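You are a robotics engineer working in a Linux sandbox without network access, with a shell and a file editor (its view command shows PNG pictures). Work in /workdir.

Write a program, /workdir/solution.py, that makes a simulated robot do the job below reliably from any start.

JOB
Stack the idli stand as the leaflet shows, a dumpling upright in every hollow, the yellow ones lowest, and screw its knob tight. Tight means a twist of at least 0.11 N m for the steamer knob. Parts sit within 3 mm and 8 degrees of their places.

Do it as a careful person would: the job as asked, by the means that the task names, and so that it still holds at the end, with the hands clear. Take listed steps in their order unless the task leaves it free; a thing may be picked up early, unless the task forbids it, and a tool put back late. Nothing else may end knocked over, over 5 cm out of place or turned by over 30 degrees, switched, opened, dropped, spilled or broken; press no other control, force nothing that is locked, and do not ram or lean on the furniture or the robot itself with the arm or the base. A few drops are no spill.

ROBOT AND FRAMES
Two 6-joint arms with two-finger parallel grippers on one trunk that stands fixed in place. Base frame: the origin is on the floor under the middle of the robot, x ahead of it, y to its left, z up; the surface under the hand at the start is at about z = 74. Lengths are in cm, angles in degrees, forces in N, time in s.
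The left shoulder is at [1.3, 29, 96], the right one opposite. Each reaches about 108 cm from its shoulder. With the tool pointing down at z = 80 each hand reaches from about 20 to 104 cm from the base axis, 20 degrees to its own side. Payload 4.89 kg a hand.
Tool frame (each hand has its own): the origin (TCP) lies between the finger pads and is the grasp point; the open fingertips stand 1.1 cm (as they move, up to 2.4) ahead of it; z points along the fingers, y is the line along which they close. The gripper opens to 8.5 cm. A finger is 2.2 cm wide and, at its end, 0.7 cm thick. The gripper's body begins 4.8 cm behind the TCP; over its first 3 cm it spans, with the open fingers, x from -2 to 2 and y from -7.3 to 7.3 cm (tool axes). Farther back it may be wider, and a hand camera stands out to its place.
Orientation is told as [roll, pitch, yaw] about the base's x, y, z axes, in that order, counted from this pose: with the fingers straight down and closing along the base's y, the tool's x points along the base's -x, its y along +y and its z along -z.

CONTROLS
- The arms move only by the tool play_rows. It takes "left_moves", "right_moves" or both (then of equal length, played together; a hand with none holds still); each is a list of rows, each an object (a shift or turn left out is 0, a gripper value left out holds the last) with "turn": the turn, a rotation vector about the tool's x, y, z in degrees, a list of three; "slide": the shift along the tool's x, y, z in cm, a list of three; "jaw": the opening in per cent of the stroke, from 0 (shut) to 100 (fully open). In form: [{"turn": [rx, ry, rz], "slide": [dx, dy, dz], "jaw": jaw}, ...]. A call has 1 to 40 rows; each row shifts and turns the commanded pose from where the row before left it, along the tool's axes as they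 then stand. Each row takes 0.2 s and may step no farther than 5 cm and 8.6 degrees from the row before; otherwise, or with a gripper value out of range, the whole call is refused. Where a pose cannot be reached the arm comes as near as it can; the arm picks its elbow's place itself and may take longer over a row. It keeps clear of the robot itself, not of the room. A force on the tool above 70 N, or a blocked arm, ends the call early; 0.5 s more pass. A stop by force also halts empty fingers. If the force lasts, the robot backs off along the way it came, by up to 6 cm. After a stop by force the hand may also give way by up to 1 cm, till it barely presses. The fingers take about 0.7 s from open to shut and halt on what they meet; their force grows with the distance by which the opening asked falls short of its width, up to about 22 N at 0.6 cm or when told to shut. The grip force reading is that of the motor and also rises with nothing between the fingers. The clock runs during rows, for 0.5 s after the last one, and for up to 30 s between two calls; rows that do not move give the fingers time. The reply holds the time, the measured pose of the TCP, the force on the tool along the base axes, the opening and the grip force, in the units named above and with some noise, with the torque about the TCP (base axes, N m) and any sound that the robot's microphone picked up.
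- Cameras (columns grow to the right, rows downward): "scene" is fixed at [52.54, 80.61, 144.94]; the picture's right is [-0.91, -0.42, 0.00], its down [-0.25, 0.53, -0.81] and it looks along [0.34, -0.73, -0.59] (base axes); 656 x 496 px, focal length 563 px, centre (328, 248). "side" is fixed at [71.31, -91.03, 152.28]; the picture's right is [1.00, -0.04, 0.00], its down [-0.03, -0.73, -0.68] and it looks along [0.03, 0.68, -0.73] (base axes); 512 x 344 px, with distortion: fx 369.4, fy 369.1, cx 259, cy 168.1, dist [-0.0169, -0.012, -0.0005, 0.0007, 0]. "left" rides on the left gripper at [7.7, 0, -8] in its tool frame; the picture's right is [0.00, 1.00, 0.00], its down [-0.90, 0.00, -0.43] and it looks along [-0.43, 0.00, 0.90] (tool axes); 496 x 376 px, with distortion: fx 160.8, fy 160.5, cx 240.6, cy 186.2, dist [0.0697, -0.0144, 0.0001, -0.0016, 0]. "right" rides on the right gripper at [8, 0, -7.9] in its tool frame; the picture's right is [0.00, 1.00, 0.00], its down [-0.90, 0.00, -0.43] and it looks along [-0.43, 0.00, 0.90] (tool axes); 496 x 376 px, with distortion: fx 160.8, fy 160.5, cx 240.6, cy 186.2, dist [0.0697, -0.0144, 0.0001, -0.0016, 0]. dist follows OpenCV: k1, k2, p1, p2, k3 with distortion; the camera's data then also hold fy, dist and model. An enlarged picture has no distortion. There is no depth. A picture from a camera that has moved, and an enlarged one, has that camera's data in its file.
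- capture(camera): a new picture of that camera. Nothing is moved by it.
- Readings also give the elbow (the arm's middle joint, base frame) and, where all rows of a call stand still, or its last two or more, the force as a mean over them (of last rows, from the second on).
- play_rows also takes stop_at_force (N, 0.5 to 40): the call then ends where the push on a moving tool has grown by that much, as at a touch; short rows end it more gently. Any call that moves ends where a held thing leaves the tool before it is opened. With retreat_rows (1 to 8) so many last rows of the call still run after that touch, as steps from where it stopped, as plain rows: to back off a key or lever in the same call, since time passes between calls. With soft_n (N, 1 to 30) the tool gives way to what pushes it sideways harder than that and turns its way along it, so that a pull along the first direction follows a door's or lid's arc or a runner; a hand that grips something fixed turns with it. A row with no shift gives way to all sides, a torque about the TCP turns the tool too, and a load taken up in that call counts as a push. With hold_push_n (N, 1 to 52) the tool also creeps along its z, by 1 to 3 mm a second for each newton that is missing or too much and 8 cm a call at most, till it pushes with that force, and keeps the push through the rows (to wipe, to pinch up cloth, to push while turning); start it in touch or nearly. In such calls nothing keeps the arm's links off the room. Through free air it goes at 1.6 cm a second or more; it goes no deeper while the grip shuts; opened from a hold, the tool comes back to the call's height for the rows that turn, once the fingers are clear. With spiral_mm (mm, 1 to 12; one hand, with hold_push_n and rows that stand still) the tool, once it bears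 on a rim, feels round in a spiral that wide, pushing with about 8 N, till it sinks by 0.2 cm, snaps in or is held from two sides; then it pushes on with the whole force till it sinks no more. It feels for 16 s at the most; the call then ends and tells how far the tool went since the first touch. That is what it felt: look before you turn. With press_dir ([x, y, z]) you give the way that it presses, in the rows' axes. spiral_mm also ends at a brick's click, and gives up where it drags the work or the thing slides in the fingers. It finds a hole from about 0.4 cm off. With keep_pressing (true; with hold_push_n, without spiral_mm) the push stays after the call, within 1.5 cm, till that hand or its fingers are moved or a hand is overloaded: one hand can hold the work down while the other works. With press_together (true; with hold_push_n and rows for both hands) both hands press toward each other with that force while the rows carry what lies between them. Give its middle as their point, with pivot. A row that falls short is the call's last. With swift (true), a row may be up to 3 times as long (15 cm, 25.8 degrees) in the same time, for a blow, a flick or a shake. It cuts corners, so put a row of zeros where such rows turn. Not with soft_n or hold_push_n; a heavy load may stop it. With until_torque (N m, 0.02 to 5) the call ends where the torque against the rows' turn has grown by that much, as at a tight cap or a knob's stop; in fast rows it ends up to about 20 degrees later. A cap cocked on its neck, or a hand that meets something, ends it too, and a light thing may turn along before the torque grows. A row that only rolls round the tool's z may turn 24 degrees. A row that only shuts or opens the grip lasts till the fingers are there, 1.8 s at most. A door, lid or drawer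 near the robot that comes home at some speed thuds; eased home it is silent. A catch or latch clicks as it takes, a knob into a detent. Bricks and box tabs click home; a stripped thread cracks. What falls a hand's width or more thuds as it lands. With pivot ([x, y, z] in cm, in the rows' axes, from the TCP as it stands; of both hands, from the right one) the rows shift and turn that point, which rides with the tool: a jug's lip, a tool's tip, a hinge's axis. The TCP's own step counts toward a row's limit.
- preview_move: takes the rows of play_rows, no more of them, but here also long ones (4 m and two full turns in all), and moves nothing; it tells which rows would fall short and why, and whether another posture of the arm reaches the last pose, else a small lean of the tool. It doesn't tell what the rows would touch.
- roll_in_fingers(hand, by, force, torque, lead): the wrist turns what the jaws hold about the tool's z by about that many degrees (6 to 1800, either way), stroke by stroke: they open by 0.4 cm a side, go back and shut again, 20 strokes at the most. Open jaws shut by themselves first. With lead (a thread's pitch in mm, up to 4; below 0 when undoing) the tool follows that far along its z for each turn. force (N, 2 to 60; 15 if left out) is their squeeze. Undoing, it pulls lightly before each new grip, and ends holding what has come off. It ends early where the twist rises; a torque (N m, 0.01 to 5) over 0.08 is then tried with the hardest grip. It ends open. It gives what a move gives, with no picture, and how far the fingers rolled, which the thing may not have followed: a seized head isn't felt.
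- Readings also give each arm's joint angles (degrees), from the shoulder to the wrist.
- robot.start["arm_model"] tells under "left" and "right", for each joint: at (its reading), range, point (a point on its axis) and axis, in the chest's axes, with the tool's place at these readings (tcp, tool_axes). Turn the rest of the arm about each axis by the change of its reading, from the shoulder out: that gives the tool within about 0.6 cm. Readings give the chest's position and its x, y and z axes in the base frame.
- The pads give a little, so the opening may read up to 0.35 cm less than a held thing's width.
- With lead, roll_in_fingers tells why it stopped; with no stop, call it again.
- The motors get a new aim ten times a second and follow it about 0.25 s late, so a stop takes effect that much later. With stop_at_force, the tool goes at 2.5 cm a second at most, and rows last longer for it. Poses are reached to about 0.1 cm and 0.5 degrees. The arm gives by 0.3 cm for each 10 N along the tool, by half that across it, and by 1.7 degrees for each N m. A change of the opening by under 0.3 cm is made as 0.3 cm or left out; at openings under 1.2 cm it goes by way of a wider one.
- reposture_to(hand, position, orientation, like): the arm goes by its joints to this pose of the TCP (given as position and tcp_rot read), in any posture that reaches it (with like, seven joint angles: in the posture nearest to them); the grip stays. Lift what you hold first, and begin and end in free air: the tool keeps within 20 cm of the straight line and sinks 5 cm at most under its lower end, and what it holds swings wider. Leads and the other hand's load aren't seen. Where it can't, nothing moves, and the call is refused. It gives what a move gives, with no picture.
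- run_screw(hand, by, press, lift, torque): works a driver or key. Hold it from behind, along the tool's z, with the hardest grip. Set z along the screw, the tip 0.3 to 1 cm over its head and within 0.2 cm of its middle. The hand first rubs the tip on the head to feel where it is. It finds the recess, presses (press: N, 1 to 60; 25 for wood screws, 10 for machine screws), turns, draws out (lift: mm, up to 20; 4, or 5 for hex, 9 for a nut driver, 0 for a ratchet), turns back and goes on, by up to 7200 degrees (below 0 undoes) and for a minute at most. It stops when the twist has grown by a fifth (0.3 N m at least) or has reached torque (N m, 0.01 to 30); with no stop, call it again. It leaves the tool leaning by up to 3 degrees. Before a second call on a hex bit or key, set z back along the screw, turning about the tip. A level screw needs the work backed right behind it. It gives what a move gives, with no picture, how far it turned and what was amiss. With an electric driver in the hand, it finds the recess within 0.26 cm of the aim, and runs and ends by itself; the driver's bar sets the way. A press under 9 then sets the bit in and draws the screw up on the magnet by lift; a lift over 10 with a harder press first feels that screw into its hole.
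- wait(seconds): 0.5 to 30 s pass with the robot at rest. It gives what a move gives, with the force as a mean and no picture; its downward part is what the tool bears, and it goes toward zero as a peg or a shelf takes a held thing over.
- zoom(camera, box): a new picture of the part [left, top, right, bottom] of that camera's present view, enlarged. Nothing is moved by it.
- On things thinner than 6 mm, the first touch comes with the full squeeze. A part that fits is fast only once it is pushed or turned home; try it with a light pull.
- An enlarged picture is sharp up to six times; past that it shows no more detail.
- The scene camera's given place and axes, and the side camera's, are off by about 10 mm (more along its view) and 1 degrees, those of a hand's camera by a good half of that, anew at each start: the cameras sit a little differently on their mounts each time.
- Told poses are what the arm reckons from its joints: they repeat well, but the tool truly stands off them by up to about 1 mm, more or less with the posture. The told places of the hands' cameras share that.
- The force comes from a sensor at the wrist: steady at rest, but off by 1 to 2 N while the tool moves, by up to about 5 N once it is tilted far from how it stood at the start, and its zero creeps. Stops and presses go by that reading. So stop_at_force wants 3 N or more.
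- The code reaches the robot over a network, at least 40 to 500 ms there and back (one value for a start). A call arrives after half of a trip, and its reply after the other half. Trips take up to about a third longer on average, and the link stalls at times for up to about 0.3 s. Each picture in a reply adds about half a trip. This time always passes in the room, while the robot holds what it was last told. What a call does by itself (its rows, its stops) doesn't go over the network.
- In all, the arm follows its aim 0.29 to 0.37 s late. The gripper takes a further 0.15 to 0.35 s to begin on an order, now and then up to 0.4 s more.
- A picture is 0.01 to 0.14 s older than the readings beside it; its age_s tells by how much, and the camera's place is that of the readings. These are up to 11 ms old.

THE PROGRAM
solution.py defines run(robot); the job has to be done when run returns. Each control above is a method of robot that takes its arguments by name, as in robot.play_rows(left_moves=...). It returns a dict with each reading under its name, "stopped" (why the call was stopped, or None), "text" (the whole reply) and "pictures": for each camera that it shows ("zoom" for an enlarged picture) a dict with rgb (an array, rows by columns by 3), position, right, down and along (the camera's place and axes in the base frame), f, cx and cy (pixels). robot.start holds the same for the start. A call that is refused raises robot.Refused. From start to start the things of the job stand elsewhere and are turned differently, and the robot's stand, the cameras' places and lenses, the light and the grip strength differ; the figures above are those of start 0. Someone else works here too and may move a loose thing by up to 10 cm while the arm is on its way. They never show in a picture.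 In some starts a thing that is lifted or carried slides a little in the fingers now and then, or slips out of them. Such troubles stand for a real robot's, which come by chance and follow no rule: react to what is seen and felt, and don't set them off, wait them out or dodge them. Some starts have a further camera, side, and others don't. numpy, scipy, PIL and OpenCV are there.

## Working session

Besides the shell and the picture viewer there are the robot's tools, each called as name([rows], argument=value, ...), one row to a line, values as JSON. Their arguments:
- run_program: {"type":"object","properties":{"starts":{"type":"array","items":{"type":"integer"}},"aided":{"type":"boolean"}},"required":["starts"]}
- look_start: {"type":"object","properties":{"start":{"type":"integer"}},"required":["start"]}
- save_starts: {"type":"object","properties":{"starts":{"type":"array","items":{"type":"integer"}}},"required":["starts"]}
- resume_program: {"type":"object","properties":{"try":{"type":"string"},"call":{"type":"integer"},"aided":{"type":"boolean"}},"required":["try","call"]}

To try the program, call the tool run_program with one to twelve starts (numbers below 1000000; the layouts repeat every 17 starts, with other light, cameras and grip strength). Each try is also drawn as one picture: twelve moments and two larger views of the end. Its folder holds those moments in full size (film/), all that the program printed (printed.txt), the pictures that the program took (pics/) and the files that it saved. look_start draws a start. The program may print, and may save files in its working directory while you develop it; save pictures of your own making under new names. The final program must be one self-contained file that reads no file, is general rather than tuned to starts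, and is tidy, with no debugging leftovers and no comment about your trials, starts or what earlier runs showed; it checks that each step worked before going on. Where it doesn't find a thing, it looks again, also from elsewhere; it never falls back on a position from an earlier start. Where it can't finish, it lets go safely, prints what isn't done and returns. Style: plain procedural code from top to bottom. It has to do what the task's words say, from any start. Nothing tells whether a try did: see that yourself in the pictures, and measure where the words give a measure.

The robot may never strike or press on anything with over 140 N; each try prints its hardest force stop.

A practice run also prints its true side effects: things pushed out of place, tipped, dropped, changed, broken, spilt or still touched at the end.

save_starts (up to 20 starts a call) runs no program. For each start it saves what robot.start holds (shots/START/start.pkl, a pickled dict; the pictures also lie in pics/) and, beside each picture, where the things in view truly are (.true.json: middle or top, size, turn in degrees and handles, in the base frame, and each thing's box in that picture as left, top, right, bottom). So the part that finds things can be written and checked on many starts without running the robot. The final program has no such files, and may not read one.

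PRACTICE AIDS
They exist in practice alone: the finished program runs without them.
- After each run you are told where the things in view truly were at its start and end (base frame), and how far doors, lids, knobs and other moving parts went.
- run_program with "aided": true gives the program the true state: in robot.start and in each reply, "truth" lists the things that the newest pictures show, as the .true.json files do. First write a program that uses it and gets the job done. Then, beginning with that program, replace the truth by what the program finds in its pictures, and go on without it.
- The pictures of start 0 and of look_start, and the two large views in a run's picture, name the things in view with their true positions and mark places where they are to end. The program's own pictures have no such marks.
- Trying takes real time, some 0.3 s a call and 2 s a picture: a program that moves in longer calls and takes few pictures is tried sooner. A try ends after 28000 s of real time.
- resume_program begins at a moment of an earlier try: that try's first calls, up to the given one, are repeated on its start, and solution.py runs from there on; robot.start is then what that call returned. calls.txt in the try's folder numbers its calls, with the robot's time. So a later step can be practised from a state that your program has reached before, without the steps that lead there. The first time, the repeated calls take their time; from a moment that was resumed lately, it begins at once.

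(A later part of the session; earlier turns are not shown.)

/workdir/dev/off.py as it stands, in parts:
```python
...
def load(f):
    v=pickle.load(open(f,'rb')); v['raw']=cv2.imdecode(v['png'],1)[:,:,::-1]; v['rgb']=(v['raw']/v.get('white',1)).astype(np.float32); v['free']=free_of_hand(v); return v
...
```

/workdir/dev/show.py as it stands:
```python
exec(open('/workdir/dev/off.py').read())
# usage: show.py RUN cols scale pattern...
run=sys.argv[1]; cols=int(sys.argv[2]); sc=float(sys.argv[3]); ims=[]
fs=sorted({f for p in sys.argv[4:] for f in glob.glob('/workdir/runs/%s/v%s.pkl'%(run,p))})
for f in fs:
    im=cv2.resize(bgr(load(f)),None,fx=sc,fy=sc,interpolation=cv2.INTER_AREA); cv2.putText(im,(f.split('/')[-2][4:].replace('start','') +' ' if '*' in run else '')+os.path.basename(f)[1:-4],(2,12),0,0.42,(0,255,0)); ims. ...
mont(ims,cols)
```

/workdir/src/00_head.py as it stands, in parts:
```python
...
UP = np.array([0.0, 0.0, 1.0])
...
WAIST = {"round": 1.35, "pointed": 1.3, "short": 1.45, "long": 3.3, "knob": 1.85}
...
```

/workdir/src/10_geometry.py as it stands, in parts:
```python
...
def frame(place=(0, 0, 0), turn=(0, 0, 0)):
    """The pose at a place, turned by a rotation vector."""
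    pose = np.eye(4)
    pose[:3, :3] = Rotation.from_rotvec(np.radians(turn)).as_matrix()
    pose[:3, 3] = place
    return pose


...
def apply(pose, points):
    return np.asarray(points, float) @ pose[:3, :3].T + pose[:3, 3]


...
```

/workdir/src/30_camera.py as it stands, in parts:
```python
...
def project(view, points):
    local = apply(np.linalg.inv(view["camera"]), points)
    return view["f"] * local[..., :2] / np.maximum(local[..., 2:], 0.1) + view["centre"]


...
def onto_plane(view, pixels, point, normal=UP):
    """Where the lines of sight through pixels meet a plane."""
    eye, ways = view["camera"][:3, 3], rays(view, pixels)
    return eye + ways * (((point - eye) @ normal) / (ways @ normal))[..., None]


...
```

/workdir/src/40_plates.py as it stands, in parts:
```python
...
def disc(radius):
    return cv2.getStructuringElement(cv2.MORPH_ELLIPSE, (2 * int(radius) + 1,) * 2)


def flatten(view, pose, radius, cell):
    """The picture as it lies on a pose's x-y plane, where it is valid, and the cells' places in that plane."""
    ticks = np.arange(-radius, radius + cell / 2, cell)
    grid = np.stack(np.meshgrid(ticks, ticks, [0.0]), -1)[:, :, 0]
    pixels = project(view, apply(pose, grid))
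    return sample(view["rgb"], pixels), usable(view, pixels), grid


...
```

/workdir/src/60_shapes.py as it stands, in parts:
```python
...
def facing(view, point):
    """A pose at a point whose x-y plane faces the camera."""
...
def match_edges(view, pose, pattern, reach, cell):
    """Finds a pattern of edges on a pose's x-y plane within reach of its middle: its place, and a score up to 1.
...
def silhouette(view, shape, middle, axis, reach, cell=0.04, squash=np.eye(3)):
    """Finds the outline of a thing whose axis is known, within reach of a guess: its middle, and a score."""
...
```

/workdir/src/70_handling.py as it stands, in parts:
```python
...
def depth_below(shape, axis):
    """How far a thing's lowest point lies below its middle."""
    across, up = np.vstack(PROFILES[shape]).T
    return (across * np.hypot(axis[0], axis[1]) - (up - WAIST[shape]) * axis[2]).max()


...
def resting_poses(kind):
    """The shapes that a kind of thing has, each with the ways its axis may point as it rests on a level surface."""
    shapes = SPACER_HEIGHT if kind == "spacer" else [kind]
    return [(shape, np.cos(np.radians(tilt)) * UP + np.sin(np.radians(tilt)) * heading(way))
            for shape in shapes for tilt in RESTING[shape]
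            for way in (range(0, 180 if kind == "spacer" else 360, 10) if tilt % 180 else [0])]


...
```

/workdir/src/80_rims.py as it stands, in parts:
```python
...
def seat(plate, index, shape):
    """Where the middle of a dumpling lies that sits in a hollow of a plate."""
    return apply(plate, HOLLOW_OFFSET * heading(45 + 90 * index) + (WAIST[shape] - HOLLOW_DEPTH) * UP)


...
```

```bash
cd /workdir; cat runs/033_start40/k.txt
```

```text
open t 1741.7 yaw 50.8 plate 84.7 rel 33.9 at [87.81 -9.8 ] tq [ 0.01  0.07 -0.03] F [ 0.7  0.  -0.9] z 92.46 o 4.15 None []
shut t 1743.6 yaw 50.8 plate 84.7 rel 33.9 at [87.83 -9.79] tq [ 0.    0.06 -0.04] F [ 0.8 -0.2 -1. ] z 92.47 o 2.80 None []
push t 1747.6 yaw 50.8 plate 84.6 rel 33.8 at [87.85 -9.8 ] tq [ 0.03  0.17 -0.04] F [-1.2 -1.1 15.2] z 92.46 o 2.80 None []
turn 0.10 t 1748.6 yaw 50.2 plate 84.7 rel 34.5 at [87.83 -9.79] tq [-0.01  0.03 -0.19] F [ 0.5 -0.2 -0.4] z 92.46 o 2.80 stopped in row 2 (right hand): the torque grew by the amount []
push t 1752.6 yaw 50.6 plate 84.7 rel 34.1 at [87.84 -9.79] tq [-0.06  0.28 -0.06] F [-3.4 -1.6 16.1] z 92.46 o 2.80 None []
turn 0.13 t 1753.7 yaw 49.9 plate 84.8 rel 34.9 at [87.86 -9.78] tq [-0.01  0.1  -0.18] F [1.  0.1 0.4] z 92.46 o 2.80 stopped in row 2 (right hand): the torque grew by the amount []
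push t 1757.7 yaw 50.2 plate 84.8 rel 34.6 at [87.85 -9.77] tq [-0.01  0.29 -0.03] F [-2.8 -1.7 16.6] z 92.46 o 2.80 None []
turn 0.16 t 1758.8 yaw 49.3 plate 84.8 rel 35.5 at [87.86 -9.77] tq [-0.05  0.09 -0.21] F [ 1.9  0.4 -0.3] z 92.46 o 2.80 stopped in row 3 (right hand): the torque grew by the amount []
push t 1762.8 yaw 49.7 plate 84.9 rel 35.2 at [87.87 -9.73] tq [ 0.05  0.24 -0.06] F [-3.5 -2.  17.6] z 92.45 o 2.80 None []
turn 0.20 t 1764.0 yaw 47.8 plate 84.8 rel 37.0 at [87.86 -9.76] tq [-0.07  0.08 -0.19] F [0.9 0.4 0.7] z 92.45 o 2.80 stopped in row 3 (right hand): the torque grew by the amount []
push t 1768.0 yaw 48.3 plate 84.9 rel 36.6 at [87.87 -9.77] tq [-0.05  0.23 -0.04] F [-3.5 -2.  14.9] z 92.45 o 2.80 None []
turn 0.24 t 1769.9 yaw 41.4 plate 84.9 rel 43.5 at [87.86 -9.76] tq [-0.03  0.11 -0.24] F [0.8 0.2 1.7] z 92.45 o 2.80 stopped in row 4 (right hand): the torque grew by the amount []
push t 1773.9 yaw 41.8 plate 84.9 rel 43.1 at [87.89 -9.74] tq [ 0.05  0.26 -0.05] F [-3.6 -2.1 15.2] z 92.45 o 2.80 None []
turn 0.28 t 1775.5 yaw 36.4 plate 84.9 rel 48.5 at [87.9  -9.73] tq [ 0.04  0.19 -0.27] F [ 1.5 -0.6  1.4] z 92.45 o 2.80 stopped in row 3 (right hand): the torque grew by the amount []
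push t 1779.5 yaw 36.9 plate 85.0 rel 48.1 at [87.89 -9.74] tq [ 0.    0.3  -0.07] F [-3.  -2.  15.1] z 92.45 o 2.80 None []
turn 0.35 t 1781.1 yaw 31.6 plate 85.0 rel 53.4 at [87.9  -9.75] tq [ 0.07  0.06 -0.27] F [ 0.4 -0.1  1.8] z 92.45 o 2.80 stopped in row 3 (right hand): the torque grew by the amount []
push t 1785.1 yaw 32.0 plate 85.1 rel 53.1 at [87.91 -9.74] tq [-0.03  0.22 -0.07] F [-3.2 -1.9 14.6] z 92.44 o 2.80 None []
turn 0.45 t 1788.1 yaw 21.1 plate 84.7 rel 63.6 at [87.95 -9.7 ] tq [ 0.01  0.11 -0.27] F [0.5 0.2 2.2] z 92.41 o 2.80 stopped in row 6 (right hand): the torque grew by the amount []
push t 1792.1 yaw 21.5 plate 84.8 rel 63.3 at [87.95 -9.69] tq [-0.03  0.17 -0.02] F [-3.9 -1.8 15.2] z 92.41 o 2.80 None []
turn 0.60 t 1795.9 yaw 4.1 plate 83.8 rel 79.7 at [88.02 -9.63] tq [-0.06  0.07 -0.31] F [0.8 0.8 2.3] z 92.39 o 2.85 stopped in row 8 (right hand): the torque grew by the amount []
push t 1799.9 yaw 4.7 plate 83.9 rel 79.2 at [88.05 -9.63] tq [-0.21  0.22 -0.05] F [-3.6 -0.9 15. ] z 92.39 o 2.80 None []
turn 0.80 t 1806.4 yaw -34.6 plate 81.4 rel 116.0 at [88.17 -9.55] tq [-0.18 -0.01  0.39] F [ 2.5 -1.2 13.7] z 92.29 o 2.85 None []
```

```bash
cd /workdir; python3 dev/show.py 022_start40 6 0.53 '[23]*held_dumpling' '[23]*_set'; grep -E 'held dumpling| set ' runs/022_start40/log.txt | tail -26 | cut -c1-120
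```

```text
159 c392 t710 set [91.26 -6.26 77.66] [0.03 0.03 0.  ] 0.82
212 c501 t897 held dumpling [65.95  5.85 77.73] [-0.01  0.01 -0.01] 0.51 3.15 2.2
215 c505 t908 held dumpling [83.94 -6.23 86.8 ] [-0.18 -0.08 -0.17] 0.25 3.15 2.1
217 c513 t916 set [83.95 -6.35 82.22] [ 0.05 -0.06 -0.  ] 0.55
227 c530 t944 held dumpling [ 70.18 -15.94  77.73] [-0.01  0.06 -0.01] 0.49 3.08 2.9
230 c534 t957 held dumpling [ 91.19 -13.85  86.77] [-0.09  0.06 -0.08] 0.30 3.08 3.3
232 c542 t966 set [ 91.23 -13.68  82.21] [-0.08 -0.2   0.01] 0.51
245 c565 t1003 held dumpling [ 79.95 -38.22  78.68] [0.01 0.07 0.01] 0.50 3.12 2.8
248 c568 t1010 held dumpling [ 83.92 -13.56  86.82] [-0.03  0.15 -0.03] 0.37 3.12 2.3
250 c576 t1019 set [ 83.9  -13.48  82.2 ] [0.05 0.09 0.  ] 0.54
259 c592 t1050 held dumpling [ 96.55 -39.47  77.75] [0.04 0.05 0.04] 0.46 3.33 1.3
272 c639 t1135 held dumpling [66.11 -5.93 77.62] [0.04 0.08 0.04] 0.43 3.12 2.9
275 c642 t1140 held dumpling [91.46 -6.54 87.01] [-0.02  0.09 -0.02] 0.25 3.12 2.0
277 c650 t1149 set [91.5  -6.4  82.31] [ 0.13 -0.06 -0.  ] 0.54
319 c732 t1290 held dumpling [ 68.5  -43.82  78.77] [-0.01  0.08 -0.01] 0.46 3.08 2.0
322 c735 t1297 held dumpling [84.32 -6.19 91.34] [-0.28 -0.09 -0.27] 0.27 3.08 1.6
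324 c743 t1306 set [84.01 -6.28 86.93] [-0.09  0.    0.  ] 0.61
333 c760 t1334 held dumpling [ 60.68 -44.07  77.75] [-0.01 -0.01 -0.01] 0.40 3.08 2.2
336 c763 t1342 held dumpling [ 91.13 -13.68  91.45] [-0.06  0.04 -0.06] 0.27 3.08 2.5
338 c771 t1350 set [ 91.16 -13.77  86.9 ] [-0.11 -0.11  0.  ] 0.49
350 c794 t1388 held dumpling [ 95.99 -56.93  77.62] [-0.    0.08 -0.  ] 0.48 3.08 3.0
353 c797 t1396 held dumpling [ 83.71 -13.42  91.63] [-0.11 -0.09 -0.11] 0.38 3.08 2.7
355 c805 t1404 set [ 83.83 -13.5   86.89] [ 0.04 -0.27 -0.01] 0.58
364 c822 t1433 held dumpling [ 82.4  -59.95  77.63] [0.01 0.04 0.01] 0.49 3.08 2.5
367 c825 t1441 held dumpling [91.7  -6.49 91.63] [0.01 0.14 0.02] 0.35 3.08 2.8
369 c833 t1450 set [91.46 -6.44 86.99] [ 0.04 -0.01 -0.  ] 0.55
```

View /tmp/v0.png

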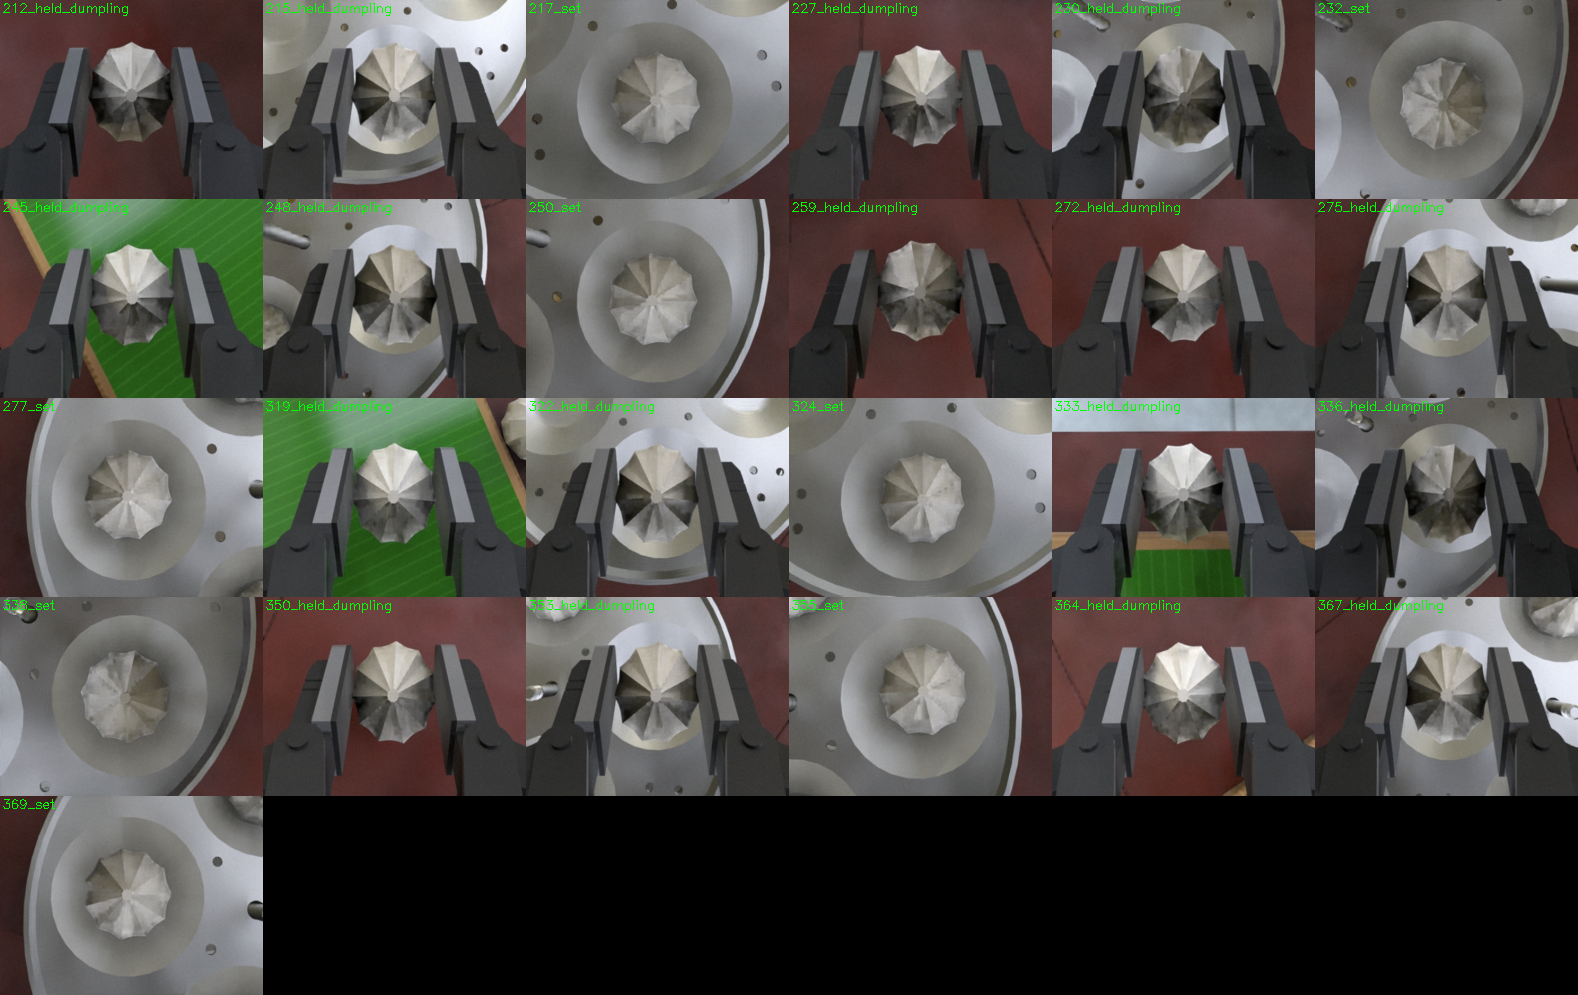

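```bash
cd /workdir; cat > /tmp/a1.py <<'E'
exec(open('/workdir/dev/off.py').read())
def apex(view, tip, reach, cell=0.025, r1=1.1):
    ticks = np.arange(-int(r1 / cell), int(r1 / cell) + 1) * cell
    places = ticks + 1j * ticks[:, None]
    band = (np.abs(places) > 0.3) & (np.abs(places) < r1)
    return match_edges(view, facing(view, tip), -1.0 * band * np.exp(2j * np.angle(places))/np.maximum(np.abs(places),0.3), reach, cell)
for f in sorted(glob.glob('runs/022_start40/v[23]*_held_dumpling.pkl')+glob.glob('runs/022_start40/v[23]*_set.pkl')):
    v=load(f); mid=v['args'][0]; X=v['tool'][:3,1]; Y=np.cross(X,UP)
    out=''
    for cell in (0.025,0.04):
        p,s=apex(v,mid+2.2*UP,0.9,cell); d=p-mid-2.2*UP; out+=' | %.2f %5.2f %5.2f'%(s,d@X,d@Y)
    p,s=silhouette(v,'pointed',mid,UP,0.9); d=p-mid; out+=' | sil %.2f %5.2f %5.2f'%(s,d@X,d@Y)
    print(f[-22:-4].split('/')[-1].ljust(20),out)
for f in sorted(glob.glob('runs/022_start40/v*_tier_top.pkl')):
    v=load(f); plate,kind=v['args']; out=''
    for i in range(4):
        mid=seat(plate,i,kind); p,s=apex(v,mid+2.2*UP,0.9,0.04); p=onto_plane(v,project(v,p),mid+2.2*UP); q,t=silhouette(v,kind,mid,UP,1.0); q=onto_plane(v,project(v,q),mid)
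        out+=' | %.2f %s %.2f %s'%(s,(p-mid)[:2],t,(q-mid)[:2])
    print(f[-17:-13],out)
E
python3 /tmp/a1.py
```

```text
v212_held_dumpling    | 0.25  0.07 -0.01 | 0.23  0.07  0.02 | sil 0.36 -0.05  0.01
v215_held_dumpling    | 0.33  0.13 -0.11 | 0.35  0.11 -0.09 | sil 0.23 -0.01  0.33
v217_set              | 0.30  0.06 -0.10 | 0.36  0.05 -0.09 | sil 0.55 -0.01 -0.08
v227_held_dumpling    | 0.30  0.05 -0.01 | 0.32  0.02  0.01 | sil 0.34 -0.03  0.01
v230_held_dumpling    | 0.25  0.08  0.11 | 0.26  0.05  0.14 | sil 0.25  0.11 -0.88
v232_set              | 0.35 -0.04  0.23 | 0.41 -0.08  0.26 | sil 0.51 -0.05  0.21
v245_held_dumpling    | 0.25  0.08 -0.04 | 0.25  0.08 -0.02 | sil 0.36 -0.07 -0.03
v248_held_dumpling    | 0.30  0.19  0.00 | 0.33  0.17  0.01 | sil 0.27 -0.15  0.25
v250_set              | 0.39 -0.06  0.02 | 0.48 -0.06  0.00 | sil 0.54 -0.10 -0.01
v259_held_dumpling    | 0.23  0.14 -0.02 | 0.24  0.13 -0.01 | sil 0.40  0.02 -0.06
v272_held_dumpling    | 0.24  0.07 -0.08 | 0.25  0.04 -0.04 | sil 0.31  0.06 -0.06
v275_held_dumpling    | 0.32  0.12 -0.01 | 0.33  0.14 -0.00 | sil 0.22 -0.05  0.42
v277_set              | 0.37 -0.00 -0.13 | 0.44 -0.03 -0.13 | sil 0.54 -0.06 -0.13
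v319_held_dumpling    | 0.22  0.06 -0.06 | 0.21  0.07 -0.03 | sil 0.31  0.23  0.05
v322_held_dumpling    | 0.32  0.13  0.01 | 0.34  0.12  0.02 | sil 0.20  0.44  0.51
v324_set              | 0.38  0.21  0.03 | 0.44  0.19  0.02 | sil 0.61  0.06  0.06
v333_held_dumpling    | 0.26  0.03  0.02 | 0.29  0.05  0.04 | sil 0.32  0.07  0.02
v336_held_dumpling    | 0.19  0.20  0.05 | 0.15  0.19  0.10 | sil 0.20 -0.16  0.08
v338_set              | 0.30 -0.15  0.11 | 0.38 -0.14  0.09 | sil 0.49 -0.09  0.13
v350_held_dumpling    | 0.31  0.06 -0.00 | 0.33  0.06  0.02 | sil 0.34  0.17 -0.00
v353_held_dumpling    | 0.33  0.11 -0.06 | 0.34  0.11 -0.06 | sil 0.30 -0.24  0.14
v355_set              | 0.36  0.25 -0.22 | 0.42  0.23 -0.18 | sil 0.58  0.14 -0.24
v364_held_dumpling    | 0.20  0.05 -0.01 | 0.20  0.04  0.04 | sil 0.35 -0.03 -0.01
v367_held_dumpling    | 0.29  0.14 -0.02 | 0.33  0.13 -0.02 | sil 0.25 -0.32 -0.34
v369_set              | 0.34 -0.01  0.01 | 0.44 -0.03  0.02 | sil 0.55 -0.02 -0.03
v109  | 0.02 [-0.23 -0.32] 0.84 [ 0.02 -0.01] | 0.25 [-0.03 -0.89] 0.29 [-0.08 -0.42] | 0.04 [-0.15 -0.1 ] 0.83 [-0.01 -0.02] | 0.26 [0.77 0.36] 0.33 [-0.27 -0.72]
v160  | 0.00 [0.79 0.43] 0.84 [ 0.   -0.02] | 0.01 [0.06 0.88] 0.86 [-0.01 -0.05] | 0.07 [-0.22  0.84] 0.86 [-0.04 -0.02] | 0.02 [-0.75 -0.37] 0.87 [ 0.03 -0.06]
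v233  | 0.23 [ 0.06 -0.23] 0.58 [ 0.16 -0.11] | 0.25 [ 0.11 -0.87] 0.35 [-0.03 -0.32] | 0.34 [-0.11 -0.19] 0.61 [ 0.09 -0.28] | 0.27 [0.6  0.39] 0.43 [-0.28 -0.48]
v278  | 0.26 [ 0.03 -0.21] 0.65 [-0.1   0.12] | 0.25 [-0.02  0.1 ] 0.61 [0.11 0.07] | 0.25 [-0.24 -0.16] 0.69 [ 0.01 -0.35] | 0.29 [ 0.07 -0.17] 0.67 [ 0.21 -0.13]
v339  | 0.21 [ 0.02 -0.19] 0.67 [ 0.08 -0.09] | 0.24 [ 0.21 -0.76] 0.34 [0.67 0.26] | 0.13 [-0.08  0.3 ] 0.66 [-0.04 -0.01] | 0.26 [0.51 0.31] 0.37 [-0.32 -0.53]
v370  | 0.21 [-0.09 -0.28] 0.69 [ 0.03 -0.19] | 0.27 [-0.01 -0.34] 0.67 [ 0.1  -0.38] | 0.21 [-0.29  0.12] 0.65 [ 0.01 -0.22] | 0.22 [-0.06  0.01] 0.63 [ 0.07 -0.03]
```

```bash
cd /workdir; cat > /tmp/a2.py <<'E'
exec(open('/workdir/dev/off.py').read())
def edge_field(view, pose, radius, cell):
    rgb, valid, grid = flatten(view, pose, radius, cell)
    light = cv2.GaussianBlur(np.sqrt(rgb + 5), (0, 0), 1.2)
    slope = (cv2.Sobel(light, cv2.CV_32F, 1, 0) + 1j * cv2.Sobel(light, cv2.CV_32F, 0, 1)) / 8
    return (slope ** 2).mean(-1) / ((np.abs(slope) ** 2).mean(-1) + 0.05 ** 2) * cv2.erode(valid.astype(np.uint8), disc(2)), grid
fs=sorted(glob.glob('runs/022_start40/v*_held_dumpling.pkl')); V=[load(f) for f in fs]
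pats=[]
for f,v in zip(fs,V):
    mid=v['args'][0]; loc=apply(np.linalg.inv(v['tool']),mid)
    if mid[2]<79.2:
        pl=facing(v,mid); e,g=edge_field(v,pl,2.0,0.04); pat=e*(np.linalg.norm(g,axis=-1)<1.95); lp=np.linalg.inv(v['tool'])@pl; pats.append(pat)
        p,s=match_edges(v,pl,pat,0.9,0.04); self=s; continue
    pl=v['tool']@lp; p,s=match_edges(v,pl,pat,0.9,0.04); d=apply(np.linalg.inv(pl),p)
    ctl=[match_edges(v,pl@frame(sh),pat,0.9,0.04)[1] for sh in ((0,-3.6,0),)]
    print(f[-22:-18],'self %.2f score %.2f'%(self,s),d[:2],np.array(ctl), 'other', np.array([match_edges(v,pl,q,0.9,0.04)[1] for q in pats[-3:-1]]))
    last=pl
# empty hollow seen at the same scale
for f in sorted(glob.glob('runs/022_start40/v*_top_plate.pkl'))[-12:-1:2]:
    v=load(f); print(f[-20:-14], np.array([match_edges(v,v['tool']@lp,q,0.9,0.04)[1] for q in pats[-3:]+pats[:2]]), v['opening'])
E
python3 /tmp/a2.py
```

```text
v074 self 0.85 score 0.40 [0.01 0.  ] [0.04] other []
v106 self 0.85 score 0.26 [-0.02  0.04] [0.04] other [0.28]
v142 self 0.86 score 0.31 [0.01 0.01] [0.04] other [0.34 0.31]
v157 self 0.84 score 0.38 [ 0.01 -0.  ] [0.04] other [0.29 0.33]
v215 self 0.89 score 0.34 [ 0.   -0.01] [0.03] other [0.1 0.1]
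v230 self 0.90 score 0.33 [0.   0.02] [0.04] other [0.13 0.2 ]
v248 self 0.89 score 0.39 [0.   0.01] [0.03] other [0.21 0.44]
v275 self 0.89 score 0.38 [-0.    0.02] [0.04] other [0.23 0.13]
v322 self 0.88 score 0.35 [0. 0.] [0.03] other [0.12 0.37]
v336 self 0.89 score 0.26 [0.03 0.02] [0.03] other [0.12 0.14]
v353 self 0.88 score 0.41 [-0.    0.01] [0.03] other [0.34 0.21]
v367 self 0.88 score 0.36 [-0.    0.01] [0.03] other [0.17 0.17]
0/v249 [0.16 0.13 0.15 0.26 0.26] 8.53
0/v276 [0.14 0.11 0.17 0.28 0.23] 8.53
0/v321 [0.15 0.29 0.16 0.14 0.1 ] 3.08
0/v335 [0.24 0.16 0.15 0.12 0.13] 3.08
0/v352 [0.18 0.39 0.14 0.14 0.11] 3.08
0/v366 [0.16 0.17 0.33 0.14 0.11] 3.08
```

```bash
cd /workdir; cp -r src /tmp/src_bak1; grep 'held dumpling' runs/022_start40/log.txt | head -10 | cut -c1-110; cat > /tmp/a3.py <<'E'
exec(open('/workdir/dev/off.py').read())
for f in sorted(glob.glob('runs/022_start40/v*_tier_side.pkl')):
    v=load(f); plate,kind=v['args']; out=''
    for i in range(4):
        mid=seat(plate,i,kind); q,t=silhouette(v,kind,mid,UP,0.5)
        alt=max(silhouette(v,kind,mid+(depth_below(kind,ax)-WAIST[kind])*UP,ax,0.6,0.06)[1] for _,ax in resting_poses(kind)[1::6])
        out+=' | %.2f %.2f alt %.2f'%(t,np.linalg.norm(q-mid),alt)
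    print(f[-18:-14],out)
E
python3 /tmp/a3.py
```

```text
71 c185 t353 held dumpling [ 89.66 -25.1   77.82] [-0.01  0.09 -0.01] 0.55 3.25 1.6
74 c188 t358 held dumpling [83.95 -6.13 82.24] [-0.    0.09 -0.  ] 0.63 3.25 1.9
103 c255 t480 held dumpling [65.15  4.73 77.72] [-0.   -0.03 -0.  ] 0.59 3.15 2.8
106 c258 t487 held dumpling [ 91.36 -13.65  82.23] [-0.06  0.05 -0.05] 0.61 3.15 2.0
139 c352 t641 held dumpling [ 90.03 -46.06  77.75] [0.02 0.08 0.02] 0.57 3.15 1.7
142 c355 t647 held dumpling [ 83.98 -13.59  82.13] [0.03 0.1  0.03] 0.61 3.15 2.3
154 c380 t686 held dumpling [ 73.36 -67.07  77.74] [0.02 0.06 0.02] 0.58 3.20 2.4
157 c384 t701 held dumpling [91.24 -6.29 82.26] [0.09 0.13 0.09] 0.61 3.20 2.0
212 c501 t897 held dumpling [65.95  5.85 77.73] [-0.01  0.01 -0.01] 0.51 3.15 2.2
215 c505 t908 held dumpling [83.94 -6.23 86.8 ] [-0.18 -0.08 -0.17] 0.25 3.15 2.1
v110  | 0.75 0.05 alt 0.78 | 0.23 0.47 alt 0.32 | 0.64 0.15 alt 0.72 | 0.21 0.33 alt 0.29
v111  | 0.75 0.19 alt 0.80 | 0.20 0.42 alt 0.29 | 0.81 0.19 alt 0.82 | 0.43 0.25 alt 0.51
v161  | 0.76 0.29 alt 0.78 | 0.75 0.22 alt 0.79 | 0.59 0.47 alt 0.60 | 0.76 0.22 alt 0.75
v162  | 0.71 0.16 alt 0.77 | 0.73 0.21 alt 0.79 | 0.75 0.11 alt 0.79 | 0.72 0.20 alt 0.74
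v234  | 0.61 0.22 alt 0.64 | 0.15 0.45 alt 0.28 | 0.59 0.46 alt 0.58 | 0.12 0.34 alt 0.28
v235  | 0.59 0.40 alt 0.68 | 0.11 0.04 alt 0.25 | 0.61 0.15 alt 0.65 | 0.29 0.27 alt 0.43
v279  | 0.58 0.46 alt 0.64 | 0.62 0.29 alt 0.68 | 0.48 0.19 alt 0.52 | 0.51 0.18 alt 0.48
v280  | 0.60 0.28 alt 0.68 | 0.60 0.30 alt 0.66 | 0.59 0.30 alt 0.68 | 0.58 0.31 alt 0.65
v340  | 0.65 0.24 alt 0.72 | 0.14 0.36 alt 0.29 | 0.55 0.27 alt 0.54 | 0.14 0.45 alt 0.32
v341  | 0.62 0.20 alt 0.68 | 0.12 0.09 alt 0.27 | 0.54 0.25 alt 0.59 | 0.25 0.22 alt 0.40
v371  | 0.63 0.47 alt 0.66 | 0.61 0.36 alt 0.64 | 0.54 0.42 alt 0.57 | 0.56 0.36 alt 0.56
v372  | 0.61 0.30 alt 0.66 | 0.66 0.19 alt 0.74 | 0.53 0.16 alt 0.63 | 0.64 0.22 alt 0.62
```

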